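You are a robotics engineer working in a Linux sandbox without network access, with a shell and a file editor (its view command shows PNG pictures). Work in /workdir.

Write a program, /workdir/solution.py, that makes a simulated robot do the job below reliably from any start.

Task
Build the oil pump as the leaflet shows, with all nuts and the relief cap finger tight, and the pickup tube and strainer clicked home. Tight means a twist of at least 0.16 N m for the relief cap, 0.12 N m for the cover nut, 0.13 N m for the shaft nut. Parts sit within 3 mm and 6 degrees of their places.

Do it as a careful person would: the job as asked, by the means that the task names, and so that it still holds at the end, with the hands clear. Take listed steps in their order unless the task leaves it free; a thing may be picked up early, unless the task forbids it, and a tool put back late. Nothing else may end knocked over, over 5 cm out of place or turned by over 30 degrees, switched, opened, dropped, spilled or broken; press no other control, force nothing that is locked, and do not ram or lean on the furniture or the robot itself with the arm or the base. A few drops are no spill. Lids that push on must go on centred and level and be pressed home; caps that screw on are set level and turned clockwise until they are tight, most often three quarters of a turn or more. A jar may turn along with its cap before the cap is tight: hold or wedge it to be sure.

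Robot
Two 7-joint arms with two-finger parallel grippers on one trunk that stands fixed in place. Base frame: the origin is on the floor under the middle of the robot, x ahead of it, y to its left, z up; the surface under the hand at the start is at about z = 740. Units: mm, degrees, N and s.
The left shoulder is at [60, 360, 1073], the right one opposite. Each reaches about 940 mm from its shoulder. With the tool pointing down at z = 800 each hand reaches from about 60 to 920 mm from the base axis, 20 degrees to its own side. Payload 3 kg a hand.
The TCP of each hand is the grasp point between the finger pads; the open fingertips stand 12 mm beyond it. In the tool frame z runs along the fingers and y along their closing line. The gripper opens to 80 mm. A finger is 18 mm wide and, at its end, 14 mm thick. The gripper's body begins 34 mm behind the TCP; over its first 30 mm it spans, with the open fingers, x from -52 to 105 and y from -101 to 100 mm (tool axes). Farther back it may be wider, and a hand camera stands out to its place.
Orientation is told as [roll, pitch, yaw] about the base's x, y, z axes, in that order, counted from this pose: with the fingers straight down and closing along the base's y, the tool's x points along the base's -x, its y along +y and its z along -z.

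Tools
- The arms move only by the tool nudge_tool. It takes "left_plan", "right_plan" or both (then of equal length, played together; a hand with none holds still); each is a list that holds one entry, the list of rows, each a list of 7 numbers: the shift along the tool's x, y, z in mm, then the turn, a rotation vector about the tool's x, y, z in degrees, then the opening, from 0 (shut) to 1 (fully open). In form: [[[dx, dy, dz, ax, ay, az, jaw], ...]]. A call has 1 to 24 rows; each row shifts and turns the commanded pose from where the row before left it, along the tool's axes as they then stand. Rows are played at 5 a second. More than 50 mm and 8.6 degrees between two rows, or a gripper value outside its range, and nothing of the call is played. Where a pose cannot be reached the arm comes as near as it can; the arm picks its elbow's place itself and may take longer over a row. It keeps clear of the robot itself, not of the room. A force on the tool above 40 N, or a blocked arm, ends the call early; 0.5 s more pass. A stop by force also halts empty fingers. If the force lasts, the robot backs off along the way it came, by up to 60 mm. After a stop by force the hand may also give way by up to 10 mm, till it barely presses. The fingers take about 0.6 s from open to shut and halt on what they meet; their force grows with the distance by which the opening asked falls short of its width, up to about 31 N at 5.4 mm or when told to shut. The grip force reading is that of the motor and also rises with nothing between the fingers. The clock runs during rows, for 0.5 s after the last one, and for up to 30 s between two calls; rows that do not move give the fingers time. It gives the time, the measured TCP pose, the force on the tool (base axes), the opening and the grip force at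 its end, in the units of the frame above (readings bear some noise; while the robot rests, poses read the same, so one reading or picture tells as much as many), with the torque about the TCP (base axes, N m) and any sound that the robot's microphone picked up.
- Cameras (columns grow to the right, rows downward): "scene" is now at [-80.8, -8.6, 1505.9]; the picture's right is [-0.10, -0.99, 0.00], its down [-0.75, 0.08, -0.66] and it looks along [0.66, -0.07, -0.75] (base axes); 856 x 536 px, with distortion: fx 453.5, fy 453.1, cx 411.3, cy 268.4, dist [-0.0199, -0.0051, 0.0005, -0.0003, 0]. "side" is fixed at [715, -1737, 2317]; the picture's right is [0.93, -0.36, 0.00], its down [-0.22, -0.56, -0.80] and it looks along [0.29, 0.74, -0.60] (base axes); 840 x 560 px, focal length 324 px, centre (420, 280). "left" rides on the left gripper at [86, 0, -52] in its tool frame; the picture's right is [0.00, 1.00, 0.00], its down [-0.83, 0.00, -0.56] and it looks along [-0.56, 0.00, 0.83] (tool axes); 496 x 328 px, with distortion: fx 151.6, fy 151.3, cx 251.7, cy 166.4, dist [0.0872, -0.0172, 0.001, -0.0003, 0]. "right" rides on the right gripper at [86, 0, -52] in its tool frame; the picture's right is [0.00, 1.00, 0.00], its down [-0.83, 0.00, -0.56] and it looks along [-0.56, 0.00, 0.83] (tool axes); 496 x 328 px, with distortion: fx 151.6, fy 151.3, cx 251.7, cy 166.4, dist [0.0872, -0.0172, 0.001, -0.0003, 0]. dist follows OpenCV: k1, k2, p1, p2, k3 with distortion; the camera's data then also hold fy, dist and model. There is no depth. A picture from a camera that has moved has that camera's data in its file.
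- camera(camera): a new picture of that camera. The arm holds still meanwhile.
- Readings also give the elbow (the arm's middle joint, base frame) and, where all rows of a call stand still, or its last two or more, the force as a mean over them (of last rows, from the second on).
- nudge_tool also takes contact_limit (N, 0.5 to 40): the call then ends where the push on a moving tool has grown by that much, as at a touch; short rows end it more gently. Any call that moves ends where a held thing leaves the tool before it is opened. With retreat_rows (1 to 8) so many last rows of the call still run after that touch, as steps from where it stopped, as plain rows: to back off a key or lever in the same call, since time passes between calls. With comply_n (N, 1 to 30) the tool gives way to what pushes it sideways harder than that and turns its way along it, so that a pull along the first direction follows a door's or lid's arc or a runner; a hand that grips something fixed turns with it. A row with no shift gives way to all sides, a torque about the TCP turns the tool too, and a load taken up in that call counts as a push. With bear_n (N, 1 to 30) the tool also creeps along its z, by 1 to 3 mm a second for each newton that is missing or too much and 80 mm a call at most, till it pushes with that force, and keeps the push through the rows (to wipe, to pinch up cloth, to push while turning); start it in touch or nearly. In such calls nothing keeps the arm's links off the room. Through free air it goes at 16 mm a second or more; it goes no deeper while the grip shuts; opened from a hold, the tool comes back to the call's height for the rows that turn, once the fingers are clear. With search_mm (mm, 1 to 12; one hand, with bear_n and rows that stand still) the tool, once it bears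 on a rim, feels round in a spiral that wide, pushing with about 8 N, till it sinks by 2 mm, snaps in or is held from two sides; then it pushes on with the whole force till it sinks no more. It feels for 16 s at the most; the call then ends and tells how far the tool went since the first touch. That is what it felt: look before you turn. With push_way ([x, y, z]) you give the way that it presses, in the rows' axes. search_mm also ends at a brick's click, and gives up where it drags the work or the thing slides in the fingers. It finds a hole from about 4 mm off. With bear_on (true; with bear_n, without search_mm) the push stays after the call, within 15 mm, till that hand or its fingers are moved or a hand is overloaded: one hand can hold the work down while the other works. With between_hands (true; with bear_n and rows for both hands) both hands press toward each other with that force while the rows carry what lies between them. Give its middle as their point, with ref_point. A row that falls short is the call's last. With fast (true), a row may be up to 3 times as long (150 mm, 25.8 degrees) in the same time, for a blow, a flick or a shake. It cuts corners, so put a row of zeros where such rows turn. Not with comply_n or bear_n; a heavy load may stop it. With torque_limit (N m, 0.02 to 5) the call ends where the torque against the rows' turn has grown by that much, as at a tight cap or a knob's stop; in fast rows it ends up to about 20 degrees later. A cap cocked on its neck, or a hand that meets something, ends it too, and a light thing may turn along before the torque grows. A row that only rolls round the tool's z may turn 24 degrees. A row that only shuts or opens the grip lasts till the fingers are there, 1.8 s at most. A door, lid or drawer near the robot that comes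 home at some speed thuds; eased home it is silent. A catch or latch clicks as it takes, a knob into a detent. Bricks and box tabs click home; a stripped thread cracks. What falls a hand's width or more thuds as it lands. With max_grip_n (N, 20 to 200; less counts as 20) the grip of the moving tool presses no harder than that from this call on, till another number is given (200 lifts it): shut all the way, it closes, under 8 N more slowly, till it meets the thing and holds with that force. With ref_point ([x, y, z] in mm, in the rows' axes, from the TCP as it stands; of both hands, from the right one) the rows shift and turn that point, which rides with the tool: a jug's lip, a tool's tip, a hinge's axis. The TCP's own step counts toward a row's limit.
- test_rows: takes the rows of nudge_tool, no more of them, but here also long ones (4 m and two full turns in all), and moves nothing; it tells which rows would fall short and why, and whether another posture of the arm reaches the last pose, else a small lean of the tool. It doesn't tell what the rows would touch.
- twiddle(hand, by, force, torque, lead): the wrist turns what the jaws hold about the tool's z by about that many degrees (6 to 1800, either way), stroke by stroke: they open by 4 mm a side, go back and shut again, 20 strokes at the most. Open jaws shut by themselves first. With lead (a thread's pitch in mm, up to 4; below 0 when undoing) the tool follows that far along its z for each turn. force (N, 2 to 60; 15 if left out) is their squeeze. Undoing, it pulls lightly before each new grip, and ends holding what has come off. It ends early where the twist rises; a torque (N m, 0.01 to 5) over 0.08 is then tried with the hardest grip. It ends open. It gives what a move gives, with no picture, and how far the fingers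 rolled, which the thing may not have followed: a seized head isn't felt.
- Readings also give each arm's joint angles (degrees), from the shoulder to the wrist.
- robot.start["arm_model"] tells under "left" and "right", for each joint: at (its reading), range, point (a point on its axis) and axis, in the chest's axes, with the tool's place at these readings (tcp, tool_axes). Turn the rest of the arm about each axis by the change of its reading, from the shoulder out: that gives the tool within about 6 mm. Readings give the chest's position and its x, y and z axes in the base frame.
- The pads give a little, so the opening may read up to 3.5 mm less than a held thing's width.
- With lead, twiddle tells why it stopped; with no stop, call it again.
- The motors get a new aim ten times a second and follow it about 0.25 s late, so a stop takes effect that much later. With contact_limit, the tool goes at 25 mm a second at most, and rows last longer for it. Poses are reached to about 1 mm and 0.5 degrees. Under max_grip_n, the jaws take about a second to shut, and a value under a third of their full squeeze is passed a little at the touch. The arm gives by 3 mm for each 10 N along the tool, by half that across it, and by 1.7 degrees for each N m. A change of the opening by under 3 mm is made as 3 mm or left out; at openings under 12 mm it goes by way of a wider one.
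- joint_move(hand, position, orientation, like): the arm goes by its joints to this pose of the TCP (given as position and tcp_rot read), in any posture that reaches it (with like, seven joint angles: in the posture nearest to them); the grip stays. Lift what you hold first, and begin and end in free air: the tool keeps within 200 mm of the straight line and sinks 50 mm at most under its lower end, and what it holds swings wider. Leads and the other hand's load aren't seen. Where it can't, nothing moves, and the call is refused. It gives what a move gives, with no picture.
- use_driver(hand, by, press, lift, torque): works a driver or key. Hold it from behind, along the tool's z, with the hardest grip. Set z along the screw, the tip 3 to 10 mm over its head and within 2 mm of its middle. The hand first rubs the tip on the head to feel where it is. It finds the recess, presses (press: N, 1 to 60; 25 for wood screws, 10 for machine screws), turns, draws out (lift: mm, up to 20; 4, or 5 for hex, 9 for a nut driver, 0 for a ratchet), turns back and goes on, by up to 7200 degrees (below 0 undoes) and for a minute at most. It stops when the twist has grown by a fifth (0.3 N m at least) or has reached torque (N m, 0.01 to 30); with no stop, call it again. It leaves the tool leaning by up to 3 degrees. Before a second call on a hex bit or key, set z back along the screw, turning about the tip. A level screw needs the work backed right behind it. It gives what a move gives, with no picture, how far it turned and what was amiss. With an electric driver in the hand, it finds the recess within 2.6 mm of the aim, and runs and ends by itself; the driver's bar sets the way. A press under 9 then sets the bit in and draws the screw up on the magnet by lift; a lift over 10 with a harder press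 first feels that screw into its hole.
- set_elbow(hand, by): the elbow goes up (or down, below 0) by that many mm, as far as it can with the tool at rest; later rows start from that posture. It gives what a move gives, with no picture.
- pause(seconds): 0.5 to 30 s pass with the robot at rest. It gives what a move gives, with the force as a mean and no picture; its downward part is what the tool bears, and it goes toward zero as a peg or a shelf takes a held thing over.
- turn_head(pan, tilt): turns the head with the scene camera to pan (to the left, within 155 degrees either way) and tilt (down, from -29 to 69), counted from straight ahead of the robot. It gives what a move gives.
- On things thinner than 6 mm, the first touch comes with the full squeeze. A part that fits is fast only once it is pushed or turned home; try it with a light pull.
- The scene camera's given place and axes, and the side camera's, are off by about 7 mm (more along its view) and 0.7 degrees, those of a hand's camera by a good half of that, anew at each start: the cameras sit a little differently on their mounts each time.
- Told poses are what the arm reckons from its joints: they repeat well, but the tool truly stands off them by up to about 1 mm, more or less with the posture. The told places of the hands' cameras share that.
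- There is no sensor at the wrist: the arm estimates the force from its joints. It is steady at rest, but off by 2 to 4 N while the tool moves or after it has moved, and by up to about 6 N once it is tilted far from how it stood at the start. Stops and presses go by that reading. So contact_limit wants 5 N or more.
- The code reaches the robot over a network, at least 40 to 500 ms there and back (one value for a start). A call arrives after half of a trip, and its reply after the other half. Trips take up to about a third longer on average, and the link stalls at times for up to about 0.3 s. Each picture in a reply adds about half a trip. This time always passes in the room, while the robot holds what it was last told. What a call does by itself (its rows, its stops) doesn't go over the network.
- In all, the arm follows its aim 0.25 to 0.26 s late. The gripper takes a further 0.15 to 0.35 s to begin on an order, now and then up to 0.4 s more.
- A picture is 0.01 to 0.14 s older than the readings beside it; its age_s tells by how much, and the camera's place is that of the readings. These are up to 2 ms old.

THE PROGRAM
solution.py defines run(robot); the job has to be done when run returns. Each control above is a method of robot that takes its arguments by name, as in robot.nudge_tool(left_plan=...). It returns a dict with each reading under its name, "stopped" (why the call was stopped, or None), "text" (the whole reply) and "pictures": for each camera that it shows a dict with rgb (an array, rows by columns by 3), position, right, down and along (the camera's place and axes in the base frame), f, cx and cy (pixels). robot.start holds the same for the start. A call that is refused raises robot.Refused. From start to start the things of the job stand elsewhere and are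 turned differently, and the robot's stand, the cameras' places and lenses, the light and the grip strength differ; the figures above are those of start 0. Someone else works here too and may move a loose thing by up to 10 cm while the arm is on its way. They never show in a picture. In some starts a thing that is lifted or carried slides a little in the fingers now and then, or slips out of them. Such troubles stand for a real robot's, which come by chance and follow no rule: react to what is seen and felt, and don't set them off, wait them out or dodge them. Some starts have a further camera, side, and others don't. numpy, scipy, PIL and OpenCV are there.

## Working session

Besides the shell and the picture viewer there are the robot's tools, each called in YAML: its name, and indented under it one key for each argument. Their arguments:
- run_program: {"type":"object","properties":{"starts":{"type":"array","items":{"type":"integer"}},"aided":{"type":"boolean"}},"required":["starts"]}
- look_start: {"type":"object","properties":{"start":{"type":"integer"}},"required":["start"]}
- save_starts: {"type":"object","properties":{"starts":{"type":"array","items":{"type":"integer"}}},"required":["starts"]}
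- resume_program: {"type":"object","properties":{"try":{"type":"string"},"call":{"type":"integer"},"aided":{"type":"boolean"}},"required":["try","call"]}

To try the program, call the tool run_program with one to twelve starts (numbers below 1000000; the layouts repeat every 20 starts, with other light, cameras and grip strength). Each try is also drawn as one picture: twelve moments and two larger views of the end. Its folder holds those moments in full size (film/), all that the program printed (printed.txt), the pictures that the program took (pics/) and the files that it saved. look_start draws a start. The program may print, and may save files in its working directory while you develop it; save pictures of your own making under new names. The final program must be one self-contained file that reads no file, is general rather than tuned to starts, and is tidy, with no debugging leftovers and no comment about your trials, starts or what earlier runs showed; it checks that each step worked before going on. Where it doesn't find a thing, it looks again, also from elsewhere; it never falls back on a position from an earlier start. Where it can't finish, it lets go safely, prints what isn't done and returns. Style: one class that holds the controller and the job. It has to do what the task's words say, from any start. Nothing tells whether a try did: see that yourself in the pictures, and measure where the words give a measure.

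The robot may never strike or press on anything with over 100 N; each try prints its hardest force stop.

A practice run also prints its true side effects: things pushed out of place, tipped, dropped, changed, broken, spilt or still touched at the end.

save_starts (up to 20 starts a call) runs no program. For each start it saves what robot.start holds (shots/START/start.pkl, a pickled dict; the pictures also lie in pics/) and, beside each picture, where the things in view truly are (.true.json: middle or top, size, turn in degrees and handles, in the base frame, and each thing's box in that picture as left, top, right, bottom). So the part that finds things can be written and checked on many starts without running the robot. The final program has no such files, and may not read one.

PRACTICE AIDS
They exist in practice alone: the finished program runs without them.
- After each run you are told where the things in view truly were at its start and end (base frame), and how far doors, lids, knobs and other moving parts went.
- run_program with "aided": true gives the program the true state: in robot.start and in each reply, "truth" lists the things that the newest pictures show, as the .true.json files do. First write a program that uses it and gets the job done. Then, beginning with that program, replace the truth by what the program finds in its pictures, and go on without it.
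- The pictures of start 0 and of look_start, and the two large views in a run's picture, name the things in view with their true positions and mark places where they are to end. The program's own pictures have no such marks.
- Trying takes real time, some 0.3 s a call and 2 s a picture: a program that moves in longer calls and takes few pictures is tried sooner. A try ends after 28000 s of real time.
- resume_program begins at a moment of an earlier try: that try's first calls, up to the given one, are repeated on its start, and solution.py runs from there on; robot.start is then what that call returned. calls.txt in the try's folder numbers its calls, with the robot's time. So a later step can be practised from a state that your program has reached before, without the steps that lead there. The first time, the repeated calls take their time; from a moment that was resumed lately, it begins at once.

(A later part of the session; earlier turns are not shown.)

run_program:
  starts: [318,319,227,213,412,413,414,415,416,417,418,419]

```text
start 318: the program ran to its end; ended at 1888 s after 764 calls; force stops 0; side effects: none; picture: runs/037_start318/film.png
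truly, at the start (base frame, mm): oil pump body middle [685.0, -206.0, 772.0], turned -19.0 degrees; dowel middle [634.0, 146.0, 765.0], turned -89.0 degrees; dowel middle [635.0, 96.0, 765.0], turned -89.0 degrees; long-shaft gear middle [785.0, 100.0, 790.0], turned -130.0 degrees; short-shaft gear middle [526.0, 195.0, 773.0], turned 27.0 degrees; relief plunger middle [485.0, -147.0, 753.0], turned 147.0 degrees; relief spring middle [498.0, -57.0, 758.0], turned -179.0 degrees; pump cover middle [725.0, -423.0, 752.0], turned 110.0 degrees; flanged bush middle [795.0, 26.0, 752.0], turned -4.0 degrees; flanged bush middle [849.0, 213.0, 752.0], turned 51.0 degrees; drive gear middle [547.0, -460.0, 750.0], turned 122.0 degrees; relief cap middle [490.0, -221.0, 755.0], turned -155.0 degrees; cover nut middle [627.0, -623.0, 745.0], turned -144.0 degrees; cover nut middle [523.0, -644.0, 745.0], turned -162.0 degrees; cover nut middle [455.0, -506.0, 745.0], turned -9.0 degrees; cover nut middle [570.0, -566.0, 745.0], turned -162.0 degrees
truly, at the end (base frame, mm): oil pump body middle [685.0, -207.0, 772.0], turned -18.0 degrees; long-shaft gear middle [646.0, -194.0, 795.0], turned 127.0 degrees; short-shaft gear middle [680.0, -205.0, 778.0], turned 107.0 degrees; pump cover middle [663.0, -200.0, 792.0], turned -18.0 degrees; flanged bush middle [680.0, -205.0, 799.0], turned -84.0 degrees; drive gear middle [646.0, -194.0, 822.0], turned 123.0 degrees; relief cap middle [756.0, -230.0, 796.0], turned -50.0 degrees; cover nut middle [622.0, -144.0, 796.0], turned -99.0 degrees; cover nut middle [705.0, -254.0, 796.0], turned -160.0 degrees; cover nut middle [730.0, -180.0, 796.0], turned 101.0 degrees; cover nut middle [597.0, -218.0, 796.0], turned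 -147.0 degrees; shaft nut middle [646.0, -194.0, 837.0], turned -164.0 degrees; pickup tube middle [688.0, -173.0, 832.0], turned -139.0 degrees; strainer middle [688.0, -173.0, 870.0], turned -47.0 degrees
  #73 search [784, 96, 790]
   found [('long gear', [783, 95, 790], 0, 0.39)]
survey t192 n19 [('long gear', 0, 0.39)]
  #89 set down tube 77.1 
short gear: it is no longer where it was seen
  #127 recover right
  #128 search [525, 193, 773]
   found [('short gear', [544, 248, 760], 90, 0.53)]
  #145 set down short gear 0.0 
  #173 hover doubt long gear
  #177 hover doubt long gear
  #179 set down long gear 0.0 
  #272 set down cover 0 
  #320 set down bush 0.0 
The pump is built.
feels plunger spring cover nut tube
end t1888 cpu174 calls764

start 319: the program ran to its end; ended at 1879 s after 827 calls; force stops 1, the hardest at 40 N; side effects: none; picture: runs/037_start319/film.png
truly, at the start (base frame, mm): oil pump body middle [701.0, -82.0, 772.0], turned 98.0 degrees; dowel middle [681.0, 243.0, 765.0], turned -88.0 degrees; dowel middle [682.0, 193.0, 765.0], turned -88.0 degrees; long-shaft gear middle [553.0, 4.0, 790.0], turned 50.0 degrees; short-shaft gear middle [821.0, 88.0, 773.0], turned -104.0 degrees; relief plunger middle [618.0, 70.0, 753.0], turned -130.0 degrees; relief spring middle [604.0, -78.0, 758.0], turned 169.0 degrees; pump cover middle [800.0, -417.0, 752.0], turned -64.0 degrees; flanged bush middle [843.0, 336.0, 752.0], turned 17.0 degrees; flanged bush middle [597.0, 207.0, 752.0], turned 18.0 degrees; drive gear middle [561.0, -251.0, 750.0], turned 2.0 degrees; relief cap middle [831.0, 234.0, 755.0], turned 68.0 degrees; cover nut middle [560.0, -89.0, 745.0], turned 159.0 degrees; cover nut middle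 [821.0, -144.0, 745.0], turned 101.0 degrees; cover nut middle [547.0, -516.0, 745.0], turned -129.0 degrees; cover nut middle [665.0, -332.0, 745.0], turned -11.0 degrees
truly, at the end (base frame, mm): oil pump body middle [700.0, -81.0, 772.0], turned 98.0 degrees; dowel middle [704.0, -50.0, 775.0], turned -106.0 degrees; long-shaft gear middle [706.0, -122.0, 795.0], turned 51.0 degrees; short-shaft gear middle [700.0, -87.0, 778.0], turned -123.0 degrees; pump cover middle [703.0, -104.0, 792.0], turned 98.0 degrees; flanged bush middle [701.0, -86.0, 799.0], turned 45.0 degrees; drive gear middle [706.0, -122.0, 822.0], turned 47.0 degrees; relief cap middle [689.0, -8.0, 796.0], turned 78.0 degrees; cover nut middle [734.0, -42.0, 796.0], turned -103.0 degrees; cover nut middle [656.0, -53.0, 796.0], turned -143.0 degrees; cover nut middle [673.0, -166.0, 796.0], turned -163.0 degrees; cover nut middle [750.0, -155.0, 796.0], turned 88.0 degrees; shaft nut middle [706.0, -122.0, 837.0], turned -13.0 degrees; pickup tube middle [668.0, -94.0, 832.0], turned 119.0 degrees; strainer middle [668.0, -94.0, 870.0], turned -39.0 degrees
survey t115 n19 []
  #77 set down cover nut 0.0 
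  #88 set down dowel 0.0 
  #566 set down cover nut 0.0 
  #575 hover doubt cover nut
  #579 hover doubt cover nut
  #736 set down tube 77.1 
tube: it did not go in
  #768 recover left
  #769 set down tube 77.1 
  #824 proud strainer 1.6
The pump is built.
feels dowel gear cap cover bush nut nut tube tube tube!762 tube tube tube tube
end t1879 cpu172 calls827

start 227: the program ran to its end; ended at 1798 s after 776 calls; force stops 0; side effects: none; picture: runs/037_start227/film.png
truly, at the start (base frame, mm): oil pump body middle [492.0, -110.0, 772.0], turned -90.0 degrees; dowel middle [589.0, 225.0, 765.0], turned -82.0 degrees; dowel middle [596.0, 176.0, 765.0], turned -82.0 degrees; long-shaft gear middle [439.0, 102.0, 790.0], turned -157.0 degrees; short-shaft gear middle [336.0, -38.0, 773.0], turned -5.0 degrees; relief plunger middle [598.0, -224.0, 753.0], turned 159.0 degrees; relief spring middle [600.0, -296.0, 758.0], turned -106.0 degrees; pump cover middle [417.0, -332.0, 752.0], turned -78.0 degrees; flanged bush middle [365.0, 19.0, 752.0], turned 108.0 degrees; flanged bush middle [483.0, 25.0, 752.0], turned 149.0 degrees; drive gear middle [634.0, -114.0, 750.0], turned 161.0 degrees; relief cap middle [377.0, -126.0, 755.0], turned -142.0 degrees; cover nut middle [542.0, -306.0, 745.0], turned -144.0 degrees; cover nut middle [384.0, -190.0, 745.0], turned 83.0 degrees; cover nut middle [530.0, -601.0, 745.0], turned -110.0 degrees; cover nut middle [533.0, -438.0, 745.0], turned 103.0 degrees
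truly, at the end (base frame, mm): oil pump body middle [492.0, -110.0, 772.0], turned -90.0 degrees; dowel middle [492.0, -33.0, 775.0], turned -62.0 degrees; dowel middle [483.0, -141.0, 775.0], turned -22.0 degrees; short-shaft gear middle [492.0, -105.0, 778.0], turned 56.0 degrees; pump cover middle [492.0, -87.0, 792.0], turned -90.0 degrees; flanged bush middle [492.0, -105.0, 799.0], turned 99.0 degrees; drive gear middle [491.0, -69.0, 822.0], turned -32.0 degrees; relief cap middle [492.0, -184.0, 796.0], turned -110.0 degrees; cover nut middle [531.0, -144.0, 796.0], turned -151.0 degrees; cover nut middle [453.0, -30.0, 796.0], turned 81.0 degrees; cover nut middle [453.0, -144.0, 796.0], turned -110.0 degrees; cover nut middle [531.0, -30.0, 796.0], turned 71.0 degrees; shaft nut middle [492.0, -69.0, 837.0], turned 173.0 degrees; pickup tube middle [525.0, -102.0, 832.0], turned -90.0 degrees; strainer middle [525.0, -102.0, 870.0], turned -31.0 degrees; tray middle [680.0, 670.0, 757.0], turned -90.0 degrees
survey t141 n19 []
cover: the fingers did not close on it
  #216 recover right
  #217 search [416, -331, 752]
   found [('cover', [386, -323, 752], 0, 0.74)]
cover: it slipped out of the fingers
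  #235 recover right
  #236 search [388, -318, 884]
   found [('cover', [387, -323, 752], 0, 0.78)]
  #719 set down tube 77.1 
  #753 hover doubt strainer
  #774 proud strainer 1.4
The pump is built.
feels dowel nut
end t1798 cpu149 calls776

start 213: the program ran to its end; ended at 1657 s after 736 calls; force stops 0; side effects: none; picture: runs/037_start213/film.png
truly, at the start (base frame, mm): oil pump body middle [610.0, 7.0, 772.0], turned -90.0 degrees; dowel middle [638.0, 355.0, 765.0], turned -90.0 degrees; dowel middle [638.0, 305.0, 765.0], turned -90.0 degrees; long-shaft gear middle [578.0, 134.0, 790.0], turned 86.0 degrees; short-shaft gear middle [777.0, 295.0, 773.0], turned -74.0 degrees; relief plunger middle [754.0, -23.0, 753.0], turned 47.0 degrees; relief spring middle [739.0, 140.0, 758.0], turned -75.0 degrees; pump cover middle [744.0, -195.0, 752.0], turned 57.0 degrees; flanged bush middle [497.0, 274.0, 752.0], turned -146.0 degrees; flanged bush middle [748.0, 435.0, 752.0], turned 102.0 degrees; drive gear middle [520.0, -178.0, 750.0], turned -94.0 degrees; relief cap middle [494.0, 95.0, 755.0], turned 16.0 degrees; cover nut middle [473.0, -391.0, 745.0], turned -111.0 degrees; cover nut middle [708.0, -38.0, 745.0], turned 109.0 degrees; cover nut middle [476.0, -12.0, 745.0], turned 51.0 degrees; cover nut middle [513.0, -82.0, 745.0], turned 40.0 degrees
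truly, at the end (base frame, mm): oil pump body middle [609.0, 6.0, 772.0], turned -90.0 degrees; dowel middle [600.0, -25.0, 775.0], turned -89.0 degrees; pump cover middle [609.0, 29.0, 792.0], turned -90.0 degrees; flanged bush middle [609.0, 11.0, 799.0], turned 95.0 degrees; drive gear middle [609.0, 46.0, 822.0], turned -133.0 degrees; relief cap middle [609.0, -68.0, 796.0], turned 129.0 degrees; cover nut middle [648.0, -28.0, 796.0], turned -90.0 degrees; cover nut middle [570.0, -28.0, 796.0], turned 10.0 degrees; cover nut middle [570.0, 86.0, 796.0], turned 19.0 degrees; cover nut middle [648.0, 85.0, 796.0], turned -111.0 degrees; shaft nut middle [609.0, 46.0, 837.0], turned 138.0 degrees; pickup tube middle [642.0, 14.0, 832.0], turned -170.0 degrees; strainer middle [642.0, 14.0, 870.0], turned 3.0 degrees; turbine shaft middle [510.0, -800.0, 836.0], turned -90.0 degrees; shaft stand middle [510.0, -800.0, 750.0], turned -90.0 degrees
survey t121 n19 []
strainer: it slipped out of the fingers
  #695 recover right
  #697 search [639, -366, 888]
   found [('strainer', [634, -366, 746], 0, 0.81)]
  #733 proud strainer 1.4
The pump is built.
feels spring cap cover nut nut strainer
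end t1657 cpu162 calls736

start 412: the program ran to its end; ended at 1696 s after 739 calls; force stops 0; side effects: none; picture: runs/037_start412/film.png
truly, at the start (base frame, mm): oil pump body middle [510.0, -193.0, 772.0], turned -90.0 degrees; dowel middle [471.0, 114.0, 765.0], turned -99.0 degrees; dowel middle [464.0, 65.0, 765.0], turned -99.0 degrees; long-shaft gear middle [410.0, 208.0, 790.0], turned -101.0 degrees; short-shaft gear middle [613.0, -81.0, 773.0], turned -77.0 degrees; relief plunger middle [474.0, 180.0, 753.0], turned -45.0 degrees; relief spring middle [522.0, 210.0, 758.0], turned 150.0 degrees; pump cover middle [667.0, -257.0, 752.0], turned 91.0 degrees; flanged bush middle [378.0, 144.0, 752.0], turned -155.0 degrees; flanged bush middle [636.0, 118.0, 752.0], turned 172.0 degrees; drive gear middle [653.0, -459.0, 750.0], turned -24.0 degrees; relief cap middle [401.0, -280.0, 755.0], turned -11.0 degrees; cover nut middle [416.0, -339.0, 745.0], turned -128.0 degrees; cover nut middle [386.0, -213.0, 745.0], turned -125.0 degrees; cover nut middle [572.0, -419.0, 745.0], turned 133.0 degrees; cover nut middle [572.0, -533.0, 745.0], turned -64.0 degrees
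truly, at the end (base frame, mm): oil pump body middle [509.0, -194.0, 772.0], turned -90.0 degrees; dowel middle [500.0, -224.0, 775.0], turned -91.0 degrees; dowel middle [510.0, -116.0, 775.0], turned -117.0 degrees; long-shaft gear middle [509.0, -153.0, 795.0], turned -142.0 degrees; short-shaft gear middle [509.0, -188.0, 778.0], turned -55.0 degrees; pump cover middle [509.0, -170.0, 792.0], turned -90.0 degrees; flanged bush middle [509.0, -188.0, 799.0], turned 172.0 degrees; drive gear middle [509.0, -153.0, 822.0], turned -146.0 degrees; relief cap middle [509.0, -268.0, 796.0], turned 130.0 degrees; cover nut middle [470.0, -227.0, 796.0], turned -174.0 degrees; cover nut middle [470.0, -113.0, 796.0], turned -164.0 degrees; cover nut middle [548.0, -228.0, 796.0], turned 145.0 degrees; cover nut middle [548.0, -114.0, 796.0], turned -54.0 degrees; shaft nut middle [509.0, -153.0, 837.0], turned 148.0 degrees; pickup tube middle [542.0, -185.0, 832.0], turned 125.0 degrees; strainer middle [542.0, -185.0, 870.0], turned -83.0 degrees
survey t130 n19 []
drive gear: it slipped out of the fingers
  #578 recover right
  #579 search [652, -428, 845]
   found [('drive gear', [657, -458, 750], 0, 0.76)]
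tube: it slipped out of the fingers
  #676 recover left
  #678 search [636, 262, 889]
   found [('tube', [600, 284, 759], 77.1, 0.71)]
  #736 proud strainer 1.6
The pump is built.
feels dowel nut tube
end t1696 cpu93 calls739

start 413: the program ran to its end; ended at 1679 s after 683 calls; force stops 0; side effects: none; picture: runs/037_start413/film.png
truly, at the start (base frame, mm): oil pump body middle [610.0, 7.0, 772.0], turned -90.0 degrees; dowel middle [638.0, 355.0, 765.0], turned -90.0 degrees; dowel middle [638.0, 305.0, 765.0], turned -90.0 degrees; long-shaft gear middle [578.0, 134.0, 790.0], turned 86.0 degrees; short-shaft gear middle [777.0, 295.0, 773.0], turned -74.0 degrees; relief plunger middle [754.0, -23.0, 753.0], turned 47.0 degrees; relief spring middle [739.0, 140.0, 758.0], turned -75.0 degrees; pump cover middle [744.0, -195.0, 752.0], turned 57.0 degrees; flanged bush middle [497.0, 274.0, 752.0], turned -146.0 degrees; flanged bush middle [748.0, 435.0, 752.0], turned 102.0 degrees; drive gear middle [520.0, -178.0, 750.0], turned -94.0 degrees; relief cap middle [494.0, 95.0, 755.0], turned 16.0 degrees; cover nut middle [473.0, -391.0, 745.0], turned -111.0 degrees; cover nut middle [708.0, -38.0, 745.0], turned 109.0 degrees; cover nut middle [476.0, -12.0, 745.0], turned 51.0 degrees; cover nut middle [513.0, -82.0, 745.0], turned 40.0 degrees
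truly, at the end (base frame, mm): oil pump body middle [608.0, 7.0, 772.0], turned -92.0 degrees; dowel middle [598.0, -23.0, 775.0], turned -92.0 degrees; pump cover middle [609.0, 30.0, 792.0], turned -92.0 degrees; flanged bush middle [608.0, 12.0, 799.0], turned 90.0 degrees; drive gear middle [609.0, 48.0, 822.0], turned -144.0 degrees; relief cap middle [606.0, -67.0, 796.0], turned 128.0 degrees; cover nut middle [646.0, -28.0, 796.0], turned -93.0 degrees; cover nut middle [568.0, -25.0, 796.0], turned 8.0 degrees; cover nut middle [572.0, 88.0, 796.0], turned 17.0 degrees; cover nut middle [650.0, 86.0, 796.0], turned -113.0 degrees; shaft nut middle [610.0, 48.0, 838.0], turned -161.0 degrees; pickup tube middle [642.0, 14.0, 832.0], turned -171.0 degrees; strainer middle [642.0, 14.0, 870.0], turned 4.0 degrees; turbine shaft middle [510.0, -800.0, 836.0], turned -90.0 degrees; shaft stand middle [510.0, -800.0, 750.0], turned -90.0 degrees
survey t133 n19 []
  #680 proud strainer 1.9
The pump is built.
feels cover nut nut nut tube
end t1678 cpu151 calls683

start 414: the program ran to its end; ended at 2070 s after 831 calls; force stops 0; side effects: none; picture: runs/037_start414/film.png
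truly, at the start (base frame, mm): oil pump body middle [521.0, -60.0, 772.0], turned -87.0 degrees; dowel middle [585.0, 280.0, 765.0], turned -95.0 degrees; dowel middle [581.0, 230.0, 765.0], turned -95.0 degrees; long-shaft gear middle [663.0, -33.0, 790.0], turned -74.0 degrees; short-shaft gear middle [732.0, -76.0, 773.0], turned -118.0 degrees; relief plunger middle [609.0, -250.0, 753.0], turned 174.0 degrees; relief spring middle [571.0, -192.0, 758.0], turned 177.0 degrees; pump cover middle [711.0, -440.0, 752.0], turned -175.0 degrees; flanged bush middle [469.0, 204.0, 752.0], turned -39.0 degrees; flanged bush middle [777.0, 164.0, 752.0], turned -170.0 degrees; drive gear middle [679.0, -284.0, 750.0], turned 119.0 degrees; relief cap middle [617.0, -171.0, 755.0], turned -99.0 degrees; cover nut middle [499.0, -367.0, 745.0], turned 82.0 degrees; cover nut middle [475.0, -251.0, 745.0], turned 150.0 degrees; cover nut middle [522.0, -412.0, 745.0], turned 65.0 degrees; cover nut middle [413.0, -207.0, 745.0], turned -141.0 degrees
truly, at the end (base frame, mm): oil pump body middle [520.0, -61.0, 772.0], turned -88.0 degrees; dowel middle [512.0, -93.0, 775.0], turned -91.0 degrees; long-shaft gear middle [518.0, -21.0, 795.0], turned -157.0 degrees; short-shaft gear middle [519.0, -56.0, 778.0], turned 36.0 degrees; pump cover middle [519.0, -39.0, 792.0], turned -88.0 degrees; flanged bush middle [519.0, -56.0, 799.0], turned 172.0 degrees; drive gear middle [518.0, -21.0, 822.0], turned 19.0 degrees; relief cap middle [523.0, -135.0, 796.0], turned -47.0 degrees; cover nut middle [555.0, 20.0, 796.0], turned 11.0 degrees; cover nut middle [560.0, -94.0, 796.0], turned 152.0 degrees; cover nut middle [482.0, -97.0, 796.0], turned 72.0 degrees;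 cover nut middle [477.0, 17.0, 796.0], turned -159.0 degrees; shaft nut middle [518.0, -21.0, 837.0], turned 149.0 degrees; pickup tube middle [552.0, -52.0, 832.0], turned 113.0 degrees; strainer middle [552.0, -52.0, 870.0], turned 23.0 degrees; turbine shaft middle [460.0, -900.0, 836.0], turned -90.0 degrees
survey t140 n19 []
  #78 set down shaft nut 0.0 
  #647 set down tube 77.1 
  #662 set down tube 77.1 
  #675 set down tube 77.1 
  #689 set down tube 77.1 
  #702 set down tube 77.1 
  #716 set down tube 77.1 
  #730 set down tube 77.1 
tube: there is no way to take it
  #734 recover right
  #744 set down tube 77.1 
  #757 set down tube 77.1 
  #770 set down tube 77.1 
The pump is built.
feels nut tube strainer
end t2070 cpu144 calls831

start 415: the program ran to its end; ended at 1799 s after 712 calls; force stops 1, the hardest at 40 N; side effects: none; picture: runs/037_start415/film.png
truly, at the start (base frame, mm): oil pump body middle [537.0, 42.0, 772.0], turned -87.0 degrees; dowel middle [591.0, 371.0, 765.0], turned -89.0 degrees; dowel middle [592.0, 321.0, 765.0], turned -89.0 degrees; long-shaft gear middle [817.0, 348.0, 790.0], turned -75.0 degrees; short-shaft gear middle [719.0, 127.0, 773.0], turned 85.0 degrees; relief plunger middle [714.0, 12.0, 753.0], turned 33.0 degrees; relief spring middle [490.0, 169.0, 758.0], turned 115.0 degrees; pump cover middle [617.0, -192.0, 752.0], turned -43.0 degrees; flanged bush middle [434.0, 325.0, 752.0], turned 97.0 degrees; flanged bush middle [471.0, 256.0, 752.0], turned 101.0 degrees; drive gear middle [397.0, 55.0, 750.0], turned -146.0 degrees; relief cap middle [646.0, 11.0, 755.0], turned 64.0 degrees; cover nut middle [681.0, -41.0, 745.0], turned 180.0 degrees; cover nut middle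 [397.0, -166.0, 745.0], turned 115.0 degrees; cover nut middle [635.0, -318.0, 745.0], turned 176.0 degrees; cover nut middle [592.0, -340.0, 745.0], turned -133.0 degrees
truly, at the end (base frame, mm): oil pump body middle [534.0, 40.0, 772.0], turned -88.0 degrees; dowel middle [525.0, 9.0, 775.0], turned -83.0 degrees; long-shaft gear middle [532.0, 81.0, 795.0], turned -140.0 degrees; short-shaft gear middle [533.0, 46.0, 778.0], turned 125.0 degrees; pump cover middle [533.0, 64.0, 792.0], turned -88.0 degrees; flanged bush middle [533.0, 46.0, 799.0], turned 87.0 degrees; drive gear middle [532.0, 81.0, 822.0], turned 35.0 degrees; relief cap middle [536.0, -33.0, 796.0], turned 72.0 degrees; cover nut middle [496.0, 5.0, 796.0], turned -173.0 degrees; cover nut middle [574.0, 8.0, 796.0], turned 74.0 degrees; cover nut middle [492.0, 119.0, 796.0], turned -41.0 degrees; cover nut middle [570.0, 122.0, 796.0], turned -171.0 degrees; shaft nut middle [532.0, 81.0, 837.0], turned -5.0 degrees; pickup tube middle [566.0, 50.0, 832.0], turned -167.0 degrees; strainer middle [566.0, 50.0, 870.0], turned 1.0 degrees; turbine shaft middle [460.0, -800.0, 836.0], turned -90.0 degrees
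survey t140 n19 []
  #709 proud strainer 1.5
The pump is built.
feels spring bush nut nut strainer
end t1799 cpu94 calls712

start 416: the program ran to its end; ended at 1775 s after 785 calls; force stops 0; side effects: none; picture: runs/037_start416/film.png
truly, at the start (base frame, mm): oil pump body middle [696.0, -112.0, 772.0], turned 92.0 degrees; dowel middle [643.0, 334.0, 765.0], turned -90.0 degrees; dowel middle [643.0, 284.0, 765.0], turned -90.0 degrees; long-shaft gear middle [711.0, 106.0, 790.0], turned 7.0 degrees; short-shaft gear middle [634.0, 98.0, 773.0], turned -165.0 degrees; relief plunger middle [551.0, 246.0, 753.0], turned -146.0 degrees; relief spring middle [757.0, 35.0, 758.0], turned 71.0 degrees; pump cover middle [697.0, -351.0, 752.0], turned -167.0 degrees; flanged bush middle [808.0, 237.0, 752.0], turned -74.0 degrees; flanged bush middle [484.0, 304.0, 752.0], turned 36.0 degrees; drive gear middle [582.0, -199.0, 750.0], turned -78.0 degrees; relief cap middle [502.0, -60.0, 755.0], turned -68.0 degrees; cover nut middle [461.0, -145.0, 745.0], turned -133.0 degrees; cover nut middle [469.0, 77.0, 745.0], turned -140.0 degrees; cover nut middle [590.0, -83.0, 745.0], turned -148.0 degrees; cover nut middle [487.0, -298.0, 745.0], turned 150.0 degrees
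truly, at the end (base frame, mm): oil pump body middle [692.0, -111.0, 772.0], turned 91.0 degrees; dowel middle [701.0, -80.0, 775.0], turned -88.0 degrees; dowel middle [694.0, -188.0, 775.0], turned -89.0 degrees; long-shaft gear middle [693.0, -151.0, 795.0], turned -16.0 degrees; short-shaft gear middle [693.0, -116.0, 778.0], turned 106.0 degrees; pump cover middle [693.0, -134.0, 792.0], turned 91.0 degrees; flanged bush middle [693.0, -116.0, 799.0], turned -3.0 degrees; flanged bush middle [693.0, -151.0, 799.0], turned 34.0 degrees; drive gear middle [693.0, -151.0, 822.0], turned -21.0 degrees; relief cap middle [691.0, -37.0, 796.0], turned -49.0 degrees; cover nut middle [653.0, -78.0, 796.0], turned -150.0 degrees; cover nut middle [655.0, -192.0, 796.0], turned 130.0 degrees; cover nut middle [731.0, -76.0, 796.0], turned -111.0 degrees; cover nut middle [733.0, -190.0, 796.0], turned -159.0 degrees; shaft nut middle [693.0, -151.0, 837.0], turned -155.0 degrees; pickup tube middle [660.0, -119.0, 832.0], turned -78.0 degrees
survey t127 n19 []
  #78 set down dowel 0.0 
short gear: it is no longer where it was seen
  #119 recover right
  #120 search [634, 98, 773]
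   found [('short gear', [653, 30, 773], 0, 0.47)]
short gear: the fingers did not close on it
  #137 recover right
  #138 search [651, 30, 773]
   found [('short gear', [648, 39, 759], 113, 0.45)]
  #193 set down short gear 90 
  #207 set down short gear 0.0 
  #782 proud strainer 1.7
The pump is built.
feels plunger tube
end t1775 cpu116 calls785

start 417: the program ran to its end; ended at 1508 s after 726 calls; force stops 0; side effects: none; picture: runs/037_start417/film.png
truly, at the start (base frame, mm): oil pump body middle [510.0, -22.0, 772.0], turned 71.0 degrees; dowel middle [688.0, 305.0, 765.0], turned -90.0 degrees; dowel middle [688.0, 255.0, 765.0], turned -90.0 degrees; long-shaft gear middle [672.0, 6.0, 790.0], turned 137.0 degrees; short-shaft gear middle [855.0, 188.0, 773.0], turned 107.0 degrees; relief plunger middle [484.0, 122.0, 753.0], turned 98.0 degrees; relief spring middle [803.0, -42.0, 758.0], turned -36.0 degrees; pump cover middle [763.0, -374.0, 752.0], turned -7.0 degrees; flanged bush middle [561.0, 168.0, 752.0], turned 46.0 degrees; flanged bush middle [812.0, 369.0, 752.0], turned -175.0 degrees; drive gear middle [678.0, -95.0, 750.0], turned 167.0 degrees; relief cap middle [561.0, 283.0, 755.0], turned -154.0 degrees; cover nut middle [580.0, -283.0, 745.0], turned -44.0 degrees; cover nut middle [598.0, -346.0, 745.0], turned 62.0 degrees; cover nut middle [710.0, -168.0, 745.0], turned 72.0 degrees; cover nut middle [507.0, -492.0, 745.0], turned -110.0 degrees
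truly, at the end (base frame, mm): oil pump body middle [510.0, -22.0, 772.0], turned 71.0 degrees; dowel middle [529.0, 4.0, 775.0], turned -33.0 degrees; dowel middle [484.0, -94.0, 775.0], turned -80.0 degrees; long-shaft gear middle [496.0, -60.0, 795.0], turned -8.0 degrees; short-shaft gear middle [508.0, -26.0, 778.0], turned 169.0 degrees; pump cover middle [502.0, -43.0, 792.0], turned 70.0 degrees; flanged bush middle [496.0, -60.0, 799.0], turned 37.0 degrees; flanged bush middle [509.0, -27.0, 799.0], turned -177.0 degrees; drive gear middle [497.0, -60.0, 822.0], turned -12.0 degrees; relief cap middle [535.0, 48.0, 796.0], turned -130.0 degrees; cover nut middle [484.0, 23.0, 796.0], turned -62.0 degrees; cover nut middle [520.0, -110.0, 796.0], turned 53.0 degrees; cover nut middle [558.0, -3.0, 796.0], turned 164.0 degrees; cover nut middle [446.0, -84.0, 796.0], turned -137.0 degrees; shaft nut middle [496.0, -60.0, 837.0], turned 5.0 degrees; pickup tube middle [476.0, -18.0, 832.0], turned 100.0 degrees
survey t106 n19 []
dowel: it slipped out of the fingers
  #95 recover left
  #95 search [641, 83, 906]
   found [('dowel', [667, 138, 775], 0, 0.63)]
  #140 hover doubt long gear
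  #144 hover doubt long gear
  #724 proud strainer 1.5
The pump is built.
feels plunger spring nut nut nut strainer
end t1508 cpu105 calls726

start 418: the program ran to its end; ended at 1625 s after 760 calls; force stops 0; side effects: none; picture: runs/037_start418/film.png
truly, at the start (base frame, mm): oil pump body middle [685.0, -206.0, 772.0], turned -19.0 degrees; dowel middle [634.0, 146.0, 765.0], turned -89.0 degrees; dowel middle [635.0, 96.0, 765.0], turned -89.0 degrees; long-shaft gear middle [784.0, 100.0, 790.0], turned -130.0 degrees; short-shaft gear middle [526.0, 195.0, 773.0], turned 27.0 degrees; relief plunger middle [485.0, -147.0, 753.0], turned 147.0 degrees; relief spring middle [498.0, -57.0, 758.0], turned -179.0 degrees; pump cover middle [725.0, -423.0, 752.0], turned 110.0 degrees; flanged bush middle [795.0, 26.0, 752.0], turned -4.0 degrees; flanged bush middle [849.0, 213.0, 752.0], turned 51.0 degrees; drive gear middle [548.0, -460.0, 750.0], turned 122.0 degrees; relief cap middle [490.0, -221.0, 755.0], turned -155.0 degrees; cover nut middle [627.0, -623.0, 745.0], turned -144.0 degrees; cover nut middle [523.0, -644.0, 745.0], turned -162.0 degrees; cover nut middle [455.0, -506.0, 745.0], turned -9.0 degrees; cover nut middle [571.0, -565.0, 745.0], turned -162.0 degrees
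truly, at the end (base frame, mm): oil pump body middle [684.0, -207.0, 772.0], turned -18.0 degrees; pump cover middle [662.0, -199.0, 792.0], turned -18.0 degrees; flanged bush middle [679.0, -205.0, 799.0], turned -95.0 degrees; drive gear middle [645.0, -195.0, 822.0], turned 122.0 degrees; relief cap middle [754.0, -230.0, 796.0], turned -48.0 degrees; cover nut middle [620.0, -145.0, 796.0], turned -164.0 degrees; cover nut middle [704.0, -255.0, 796.0], turned -164.0 degrees; cover nut middle [728.0, -180.0, 796.0], turned 94.0 degrees; cover nut middle [596.0, -219.0, 796.0], turned -154.0 degrees; shaft nut middle [645.0, -194.0, 837.0], turned -164.0 degrees; pickup tube middle [686.0, -173.0, 832.0], turned -139.0 degrees; strainer middle [686.0, -173.0, 870.0], turned -48.0 degrees
  #72 search [786, 98, 790]
   found [('long gear', [783, 100, 790], 0, 0.39)]
survey t163 n19 [('long gear', 0, 0.39)]
  #88 set down tube 77.1 
  #145 hover doubt long gear
  #149 hover doubt long gear
  #151 set down long gear 0.0 
  #246 set down cover 0 
  #295 set down bush 0.0 
  #735 hover doubt strainer
  #758 proud strainer 1.2
The pump is built.
feels plunger spring bush strainer
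end t1625 cpu162 calls760

start 419: the program ran to its end; ended at 1601 s after 814 calls; force stops 0; side effects: none; picture: runs/037_start419/film.png
truly, at the start (base frame, mm): oil pump body middle [701.0, -82.0, 772.0], turned 98.0 degrees; dowel middle [681.0, 243.0, 765.0], turned -88.0 degrees; dowel middle [682.0, 193.0, 765.0], turned -88.0 degrees; long-shaft gear middle [553.0, 4.0, 790.0], turned 50.0 degrees; short-shaft gear middle [821.0, 88.0, 773.0], turned -104.0 degrees; relief plunger middle [618.0, 70.0, 753.0], turned -130.0 degrees; relief spring middle [604.0, -78.0, 758.0], turned 169.0 degrees; pump cover middle [800.0, -417.0, 752.0], turned -64.0 degrees; flanged bush middle [843.0, 336.0, 752.0], turned 17.0 degrees; flanged bush middle [597.0, 207.0, 752.0], turned 18.0 degrees; drive gear middle [561.0, -251.0, 750.0], turned 2.0 degrees; relief cap middle [831.0, 234.0, 755.0], turned 68.0 degrees; cover nut middle [560.0, -89.0, 745.0], turned 159.0 degrees; cover nut middle [821.0, -144.0, 745.0], turned 101.0 degrees; cover nut middle [547.0, -516.0, 745.0], turned -129.0 degrees; cover nut middle [665.0, -332.0, 745.0], turned -11.0 degrees
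truly, at the end (base frame, mm): oil pump body middle [701.0, -82.0, 772.0], turned 98.0 degrees; dowel middle [712.0, -159.0, 775.0], turned -89.0 degrees; dowel middle [633.0, -439.0, 761.0], turned -108.0 degrees; long-shaft gear middle [553.0, 4.0, 790.0], turned 50.0 degrees; short-shaft gear middle [821.0, 88.0, 773.0], turned -104.0 degrees; relief plunger middle [618.0, 70.0, 753.0], turned -130.0 degrees; relief spring middle [604.0, -78.0, 758.0], turned 169.0 degrees; pump cover middle [800.0, -417.0, 752.0], turned -64.0 degrees; flanged bush middle [843.0, 336.0, 752.0], turned 17.0 degrees; flanged bush middle [597.0, 207.0, 752.0], turned 18.0 degrees; drive gear middle [561.0, -251.0, 750.0], turned 2.0 degrees; relief cap middle [831.0, 234.0, 755.0], turned 68.0 degrees; cover nut middle [560.0, -89.0, 745.0], turned 159.0 degrees; cover nut middle [539.0, 161.0, 745.0], turned -148.0 degrees; cover nut middle [547.0, -516.0, 745.0], turned -129.0 degrees; cover nut middle [665.0, -332.0, 745.0], turned -11.0 degrees
survey t135 n19 []
  #77 set down cover nut 0.0 
  #88 set down dowel 0.0 
dowel: it did not go in
  #117 recover right
  #118 set down dowel 0.0 
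dowel: it slipped out of the fingers
  #119 recover right
  #119 search [608, -320, 903]
   found [('dowel', [625, -287, 745], 90, 0.78)]
  #134 set down dowel 0.0 
  #162 set down dowel 7 
  #166 search [630, -440, 761]
   found [('dowel', [646, 198, 745], 90, 0.25)]
dowel: it is no longer where it was seen
  #228 recover left
  #229 search [646, 198, 745]
   found [('dowel', [648, 153, 745], 90, 0.23)]
dowel: there is no way to take it
  #281 recover right
  #281 search [648, 153, 745]
   found [('dowel', [555, 498, 761], 0, 0.34)]
dowel: it is no longer where it was seen
  #333 recover left
  #334 search [555, 498, 761]
   found [('dowel', [645, 197, 745], 90, 0.24)]
dowel: it is no longer where it was seen
  #387 recover left
  #388 search [645, 197, 745]
   found [('dowel', [644, 250, 745], 90, 0.25)]
dowel: there is no way to take it
  #439 recover right
  #439 search [644, 250, 745]
   found [('dowel', [556, 498, 761], 0, 0.36)]
dowel: it is no longer where it was seen
  #491 recover left
  #492 search [556, 498, 761]
   found [('dowel', [645, 201, 745], 90, 0.24)]
dowel: it is no longer where it was seen
  #544 recover left
  #545 search [645, 201, 745]
   found [('dowel', [648, 156, 745], 90, 0.24)]
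dowel: there is no way to take it
  #595 recover right
  #595 search [648, 156, 745]
   found [('dowel', [651, -693, 745], 90, 0.33)]
  #650 hover doubt dowel
  #654 hover doubt dowel
dowel: the fingers did not close on it
  #657 recover right
  #658 search [635, -695, 745]
   found [('dowel', [648, 153, 745], 90, 0.22)]
dowel: there is no way to take it
  #707 recover left
  #707 search [648, 153, 745]
   found [('dowel', [848, -263, 761], 0, 0.24)]
dowel: there is no way to take it
  #759 recover right
  #760 search [866, -282, 761]
   found [('dowel', [556, 498, 761], 0, 0.35)]
dowel: it is no longer where it was seen
  #812 recover left
Not fitted: dowel, short gear, long gear, plunger, spring, relief cap, cover, bush, bush, cover nut, cover nut, cover nut, cover nut, drive gear, shaft nut, tube, strainer
feels dowel!107 dowel dowel!111 dowel dowel dowel!117
end t1601 cpu368 calls814
```

```bash
cd /workdir; cat dev/lg.sh; dev/lg.sh 037_start419 78 168 230
```

```text
#!/bin/bash
# lg.sh run from to [width]
awk -v a=$2 -v b=$3 '/^#/{n=substr($1,2)+0} n>=a&&n<=b' /workdir/runs/$1/log.txt | sed -E "s/ j\[[^]]*\]//; s/nudge/n/; s/contact_limit/cl/; s/, /,/g; s/stopped in row ([0-9]+) \((left|right) hand\)/row\1/" | cut -c1-${4:-170}
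#78 t185.8 n20 r [538.6,159.2,779.0] [0.0,-0.1,89.8] F[0.8,0.0,-0.2] M0.03 w17.6 g29   
#79 t189.7 n14 r [538.7,159.2,756.1] [0.0,-0.1,90.3] F[1.1,-0.1,-0.2] M-0.01 w17.6 g29 {'cl': 7} row14: touch ["stopped in row 14 (right hand): the force on the tool changed by as much as was asked; the commanded pose now lies on 
#80 t191.5 n1 r [538.7,159.1,756.1] [0.0,0.0,90.3] F[1.1,-0.2,-0.2] M-0.01 w25.6 g0   
#81 t193.1 n4 r [538.5,159.0,800.5] [0.0,-0.1,90.3] F[0.0,-0.6,-2.6] M-0.09 w25.6 g0   
#82 t206.5 n23 r [341.4,-560.2,998.9] [0.1,-0.1,0.3] F[1.5,0.9,-0.3] M0.03 w25.6 g0   
#83 t211.5 n17 l [716.3,127.2,808.1] [-0.2,-0.2,-60.2] F[-1.6,-1.1,-0.8] M-0.06 w30.0 g0   
#84 camera left nadir_dowel
> inspect dowel 0.81 [1.0,0.2,0.0] 
> plan left RELAY 0.0 [682,193,786,-60,0,0] [540,250,782,-60,0,0] 0
#85 t215.2 n2 l [680.4,191.4,814.8] [-0.2,-0.4,-60.2] F[-1.5,-0.3,-1.1] M0.1 w30.0 g0   
#86 camera left hover_dowel
#87 t217.8 n6 l [681.0,191.7,786.9] [-0.2,-0.2,-60.2] F[-3.2,1.5,0.2] M0.09 w30.0 g0 {'cl': 8}  
#88 t219.2 n1 l [681.4,192.0,787.1] [-0.1,-0.2,-60.2] F[-2.0,1.4,-0.5] M0.08 w8.8 g28   
#89 t222.0 n10 l [540.0,249.1,806.6] [-0.2,-0.2,-60.2] F[-2.1,-0.5,-2.8] M-0.03 w8.8 g29   
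#90 t225.9 n14 l [540.4,249.0,782.7] [-0.2,-0.2,-60.2] F[-1.3,0.1,-2.0] M-0.05 w8.8 g29 {'cl': 7} row14: touch ["stopped in row 14 (left hand): the force on the tool changed by as much as was asked; the commanded pose now lies on 
#91 t227.3 n1 l [540.5,249.0,782.7] [-0.2,-0.2,-60.2] F[-1.4,0.4,-1.8] M-0.06 w16.9 g0   
#92 t228.9 n4 l [539.6,249.7,827.1] [-0.2,-0.2,-60.2] F[-0.9,-0.4,-2.2] M-0.14 w16.9 g0   
#93 t236.9 n11 l [340.8,560.8,997.9] [-0.2,-0.1,-0.1] F[-0.4,-1.8,-2.5] M0.04 w16.9 g0   
#94 t242.7 n24 r [604.1,220.2,834.5] [0.0,0.0,-24.5] F[-0.1,0.4,-1.2] M0.09 w29.5 g0   
#95 t243.7 n1 r [605.1,221.0,806.6] [0.1,-0.1,-24.5] F[1.4,0.5,-0.2] M-0.08 w29.5 g0   
#96 t245.4 n1 r [605.3,218.1,801.0] [0.0,0.0,-24.5] F[2.3,0.7,-0.5] M0.0 w29.5 g0   
#97 camera right nadir_dowel
> inspect dowel 0.85 [-0.8,0.0,0.0] 
> plan right direct 1.9 [539,250,782,20,0,0] [711,-158,796,18,0,0] 0
#98 t248.3 n6 r [538.0,248.6,809.7] [-0.1,-0.3,20.7] F[1.0,1.1,-0.2] M0.0 w29.5 g0   
#99 camera right hover_dowel
#100 t250.8 n6 r [538.3,248.7,780.6] [-0.1,-0.2,20.4] F[1.1,0.8,1.1] M0.17 w29.5 g0 {'cl': 8}  
#101 t252.3 n1 r [538.4,248.7,780.8] [-0.1,-0.2,20.4] F[1.1,0.7,1.4] M0.16 w9.0 g29   
#102 t255.3 n10 r [627.4,19.0,857.2] [0.0,0.0,48.2] F[0.5,0.8,-1.9] M0.09 w8.5 g29   
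#103 camera right body
> across [133,58,857] True
> body [703.7,-104.6,98.3] 
#104 t258.5 n8 r [712.1,-158.1,832.5] [-0.2,-0.2,18.9] F[3.0,-0.7,-0.9] M0.03 w8.5 g29   
#105 t259.7 n2 r [712.1,-158.4,824.0] [-0.2,-0.2,18.9] F[1.7,-1.5,-0.1] M0.02 w8.5 g29 {'cl': 7}  
#106 t263.1 n17 r [711.1,-158.7,806.0] [-0.2,-0.2,18.9] F[1.3,-0.5,0.1] M-0.08 w8.5 g29 {'cl': 7} row13: touch ["stopped in row 13 (right hand): the force on the tool changed by as much as was asked; the commanded pose now lies on
> feel
#107 t268.9 n3 r [709.6,-159.4,805.6] [0.2,-1.4,18.8] F[2.8,0.5,-0.7] M-0.02 w8.5 g29 {'bear_n': 10,'search_mm': 3.5,'push_way': [0.003490651415223732,0.0034906301489807763,0.9999878153526974]} row3: it sank and bears again,or is 
#108 t270.6 n7 r [709.9,-159.3,805.5] [0.2,-1.3,18.8] F[1.7,0.4,0.3] M-0.17 w8.5 g29 {'cl': 7} row4: touch ["stopped in row 4 (right hand): the force on the tool changed by as much as was asked; the commanded pose now lies on the 
> feel
#109 t278.0 n3 r [709.7,-159.5,804.5] [0.6,-2.2,19.1] F[3.0,1.1,0.5] M-0.12 w8.5 g29 {'bear_n': 10,'search_mm': 3.5,'push_way': [0.022687333572781358,-0.0034897529540917436,0.9997365185486008]} row3: it sank and bears again,or is 
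#110 t279.7 n7 r [710.1,-159.5,804.4] [0.6,-2.2,19.1] F[2.5,0.7,0.4] M-0.15 w8.5 g29 {'cl': 7} row4: touch ["stopped in row 4 (right hand): the force on the tool changed by as much as was asked; the commanded pose now lies on the 
> feel
#111 t286.4 n3 r [711.0,-158.3,803.7] [0.1,-1.7,19.1] F[1.1,-1.4,1.0] M0.0 w8.5 g29 {'bear_n': 10,'search_mm': 3.5,'push_way': [0.038387809087519945,-0.01046406553602219,0.9992081261908942]} row3: it sank and bears again,or is hel
#112 t288.1 n6 r [711.1,-158.3,803.7] [0.1,-1.8,19.1] F[1.6,-0.9,0.3] M0.02 w8.5 g29 {'cl': 7} row4: touch ["stopped in row 4 (right hand): the force on the tool changed by as much as was asked; the commanded pose now lies on the 
> feel
#113 t294.1 n3 r [710.7,-159.4,803.2] [0.5,-2.7,19.0] F[0.1,-0.3,0.8] M0.07 w8.5 g28 {'bear_n': 10,'search_mm': 3.5,'push_way': [0.03141075907812829,-0.0017444671517077618,0.9995050380305707]} row3: it sank and bears again,or is h
#114 t295.7 n6 r [710.8,-159.3,803.2] [0.5,-2.7,19.1] F[0.4,-0.3,0.2] M0.13 w8.5 g29 {'cl': 7} row4: touch ["stopped in row 4 (right hand): the force on the tool changed by as much as was asked; the commanded pose now lies on the 
> feel
#115 t300.9 n3 r [709.9,-159.2,802.9] [0.6,-3.7,19.1] F[0.5,-0.3,-0.6] M0.01 w8.5 g29 {'bear_n': 10,'search_mm': 3.5,'push_way': [0.04710645070964266,-0.008716847952821932,0.9988518402963011]} row3: it sank and bears again,or is h
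#116 t302.6 n6 r [710.6,-158.9,802.9] [0.6,-3.7,19.1] F[-0.2,-0.2,-1.1] M-0.04 w8.5 g29 {'cl': 7} row4: touch ["stopped in row 4 (right hand): the force on the tool changed by as much as was asked; the commanded pose now lies on t
> feel
#117 t308.0 n3 r [709.4,-159.4,802.6] [0.7,-4.8,19.2] F[2.3,0.6,-2.1] M0.04 w8.5 g29 {'bear_n': 10,'search_mm': 3.5,'push_way': [0.06453230825295798,-0.010449956920776203,0.9978609019256638]} row3: it sank and bears again,or is he
#118 t310.0 n6 r [709.1,-159.7,847.9] [0.7,-4.7,19.2] F[0.8,-0.7,-2.2] M-0.14 w8.5 g29   
#119 t312.2 n11 r [607.5,-320.0,903.1] [0.2,-1.6,34.3] F[0.5,1.2,-0.6] M0.04 w0.0 g22  row7: the held thing left the tool ['heard: thud','stopped in row 7 (right hand): the held thing left the tool; the commanded pose is now the m
> FIT dowel 0
#120 t314.1 n5 r [543.4,-240.3,928.4] [0.0,-0.1,0.0] F[1.9,0.0,-1.7] M0.07 w0.0 g22   
#121 camera right search
#122 t316.2 n4 r [543.1,-400.3,927.8] [0.1,-0.1,0.1] F[1.2,0.6,-1.1] M-0.15 w0.0 g23   
#123 camera right search
#124 t318.3 n4 r [693.9,-399.8,928.8] [0.0,0.1,0.0] F[0.6,1.1,-0.1] M0.0 w0.0 g23   
#125 camera right search
#126 t320.5 n4 r [692.7,-239.9,927.7] [-0.2,-0.1,0.0] F[1.8,0.6,-0.4] M0.01 w0.0 g22   
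#127 camera right search
#128 t330.0 n13 r [339.8,-560.3,998.6] [0.1,-0.3,0.1] F[1.5,0.7,-1.0] M0.02 w0.0 g22   
#129 t334.1 n16 l [716.1,176.5,806.6] [-0.1,-0.3,-60.3] F[-0.4,-0.4,-2.4] M-0.12 w29.8 g0   
#130 camera left nadir_dowel
> inspect dowel 0.82 [0.0,0.5,0.0] 
> plan left RELAY 0.0 [680,243,786,-60,0,0] [540,250,782,-60,0,0] 0
#131 t337.5 n2 l [678.7,241.7,813.5] [-0.1,-0.4,-60.3] F[-2.0,-1.2,-1.8] M-0.13 w29.8 g0   
#132 camera left hover_dowel
#133 t339.9 n6 l [679.7,242.3,785.2] [-0.2,-0.2,-60.3] F[-1.0,-0.9,-1.9] M0.0 w29.8 g0 {'cl': 8}  
#134 t341.5 n1 l [679.8,242.3,785.5] [-0.1,-0.3,-60.3] F[-0.7,-1.0,-1.9] M0.01 w8.8 g28   
#135 t344.4 n10 l [540.6,249.6,802.9] [-0.1,-0.3,-60.3] F[-2.3,-0.9,-2.5] M0.09 w8.8 g29   
#136 t348.2 n13 l [541.2,249.9,781.3] [-0.1,-0.3,-60.3] F[-1.0,-1.8,-1.9] M0.13 w8.8 g29 {'cl': 7} row13: touch ["stopped in row 13 (left hand): the force on the tool changed by as much as was asked; the commanded pose now lies on
#137 t349.6 n1 l [540.1,249.8,781.4] [-0.1,-0.3,-60.3] F[0.1,-0.7,-2.4] M0.1 w16.9 g0   
#138 t351.3 n4 l [540.0,249.7,825.6] [-0.1,-0.3,-60.3] F[-1.1,-0.8,-3.0] M-0.01 w16.9 g0   
#139 t356.2 n11 l [341.3,560.4,999.9] [-0.2,0.1,-0.1] F[-1.1,-1.4,-1.0] M-0.09 w16.9 g0   
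#140 t362.0 n24 r [606.5,219.1,832.5] [0.2,-0.2,-25.1] F[1.5,0.5,-0.3] M0.05 w30.0 g0   
#141 t363.2 n1 r [607.0,218.6,802.7] [0.2,-0.2,-25.1] F[1.1,0.0,-0.6] M0.19 w30.0 g0   
#142 camera right nadir_dowel
> inspect dowel 0.84 [-1.0,0.7,0.0] 
> plan right direct 1.9 [539,251,782,20,0,0] [712,-158,796,18,0,0] 0
#143 t366.0 n6 r [539.3,250.3,809.8] [-0.1,-0.3,20.0] F[0.8,-0.3,-0.8] M0.06 w30.0 g0   
#144 camera right hover_dowel
#145 t368.6 n6 r [539.2,250.5,781.0] [-0.1,-0.2,19.8] F[0.7,-1.1,0.7] M-0.03 w30.0 g0 {'cl': 8}  
#146 t370.0 n1 r [539.1,250.5,781.0] [-0.1,-0.2,19.8] F[0.7,-0.9,0.8] M-0.03 w9.0 g29   
#147 t373.1 n10 r [626.9,18.4,857.6] [-0.3,-0.1,48.1] F[0.7,0.4,-2.1] M-0.17 w9.0 g29   
#148 camera right body
> across [133,58,858] True
> body [703.8,-104.5,98.2] 
#149 t376.0 n8 r [711.7,-158.3,833.5] [-0.2,-0.1,18.5] F[0.3,0.3,0.3] M0.03 w9.0 g29   
#150 t377.4 n3 r [712.0,-157.7,825.2] [-0.2,0.0,18.5] F[1.0,-0.4,-0.5] M0.02 w9.0 g29 {'cl': 7}  
#151 t381.8 n17 r [711.8,-158.1,795.2] [-0.1,-0.1,18.5] F[1.4,-0.8,1.2] M0.05 w9.0 g28 {'cl': 7} row17: touch ["stopped in row 17 (right hand): the force on the tool changed by as much as was asked; the commanded pose now lies on 
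#152 t383.2 n1 r [711.8,-158.1,795.2] [-0.2,-0.1,18.5] F[1.5,-0.8,0.7] M0.04 w16.9 g0   
#153 t384.5 n2 r [712.2,-158.0,820.4] [-0.1,-0.1,18.5] F[1.3,0.6,0.6] M0.01 w16.9 g0   
#154 t386.0 n1 r [712.1,-158.1,820.2] [-0.1,-0.1,18.5] F[1.2,0.6,0.8] M-0.02 w0.0 g22   
#155 t388.8 n9 r [712.7,-157.4,808.3] [-0.1,-0.1,18.5] F[1.1,0.1,2.5] M-0.04 w0.0 g23 {'cl': 7} row9: touch ["stopped in row 9 (right hand): the force on the tool changed by as much as was asked; the commanded pose now lies on the
> proud 0.0
#156 t390.1 n2 r [712.2,-158.3,823.3] [-0.1,-0.1,18.5] F[1.9,0.7,0.7] M-0.07 w0.0 g23   
> DONE dowel
> FIT dowel 1
#157 t393.7 n6 r [676.0,-232.2,787.1] [-0.2,0.1,47.8] F[1.3,1.0,-0.2] M0.03 w30.0 g0   
#158 camera right nadir_dowel
> inspect dowel 0.59 [-0.3,-0.4,0.0] 
> plan right RELAY 3.4 [613,-302,756,52,-30,0] [639,-440,782,0,53,0] 0
#159 t396.2 n4 r [613.3,-302.7,778.9] [0.0,-30.0,51.4] F[-0.5,-0.6,-1.5] M-0.11 w30.0 g0   
#160 camera right hover_dowel
#161 t398.5 n5 r [613.9,-301.8,756.7] [-0.1,-30.0,51.6] F[1.2,0.5,-1.7] M-0.02 w30.0 g0 {'cl': 8}  
#162 t399.9 n1 r [613.9,-301.8,756.8] [-0.1,-30.0,51.6] F[1.1,0.6,-1.7] M-0.02 w8.5 g29   
#163 t404.8 n20 r [641.2,-439.8,803.3] [0.0,52.8,0.1] F[3.3,1.3,-0.8] M0.29 w8.5 g29   
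#164 t408.7 n14 r [641.4,-439.7,781.2] [0.1,52.8,0.2] F[2.0,1.2,-0.7] M0.25 w8.5 g29 {'cl': 7} row14: touch ["stopped in row 14 (right hand): the force on the tool changed by as much as was asked; the commanded pose now lies on th
#165 t410.1 n1 r [640.9,-439.7,781.2] [0.2,52.8,0.2] F[2.3,1.0,-1.3] M0.2 w16.6 g0   
#166 t411.7 n4 r [640.9,-439.7,825.5] [0.2,52.8,0.2] F[3.0,-0.9,-0.9] M0.04 w16.6 g0   
#167 t414.0 n7 r [566.5,-360.5,927.4] [0.0,-0.2,0.0] F[1.0,0.1,-1.0] M0.07 w0.0 g22   
#168 camera right search
```

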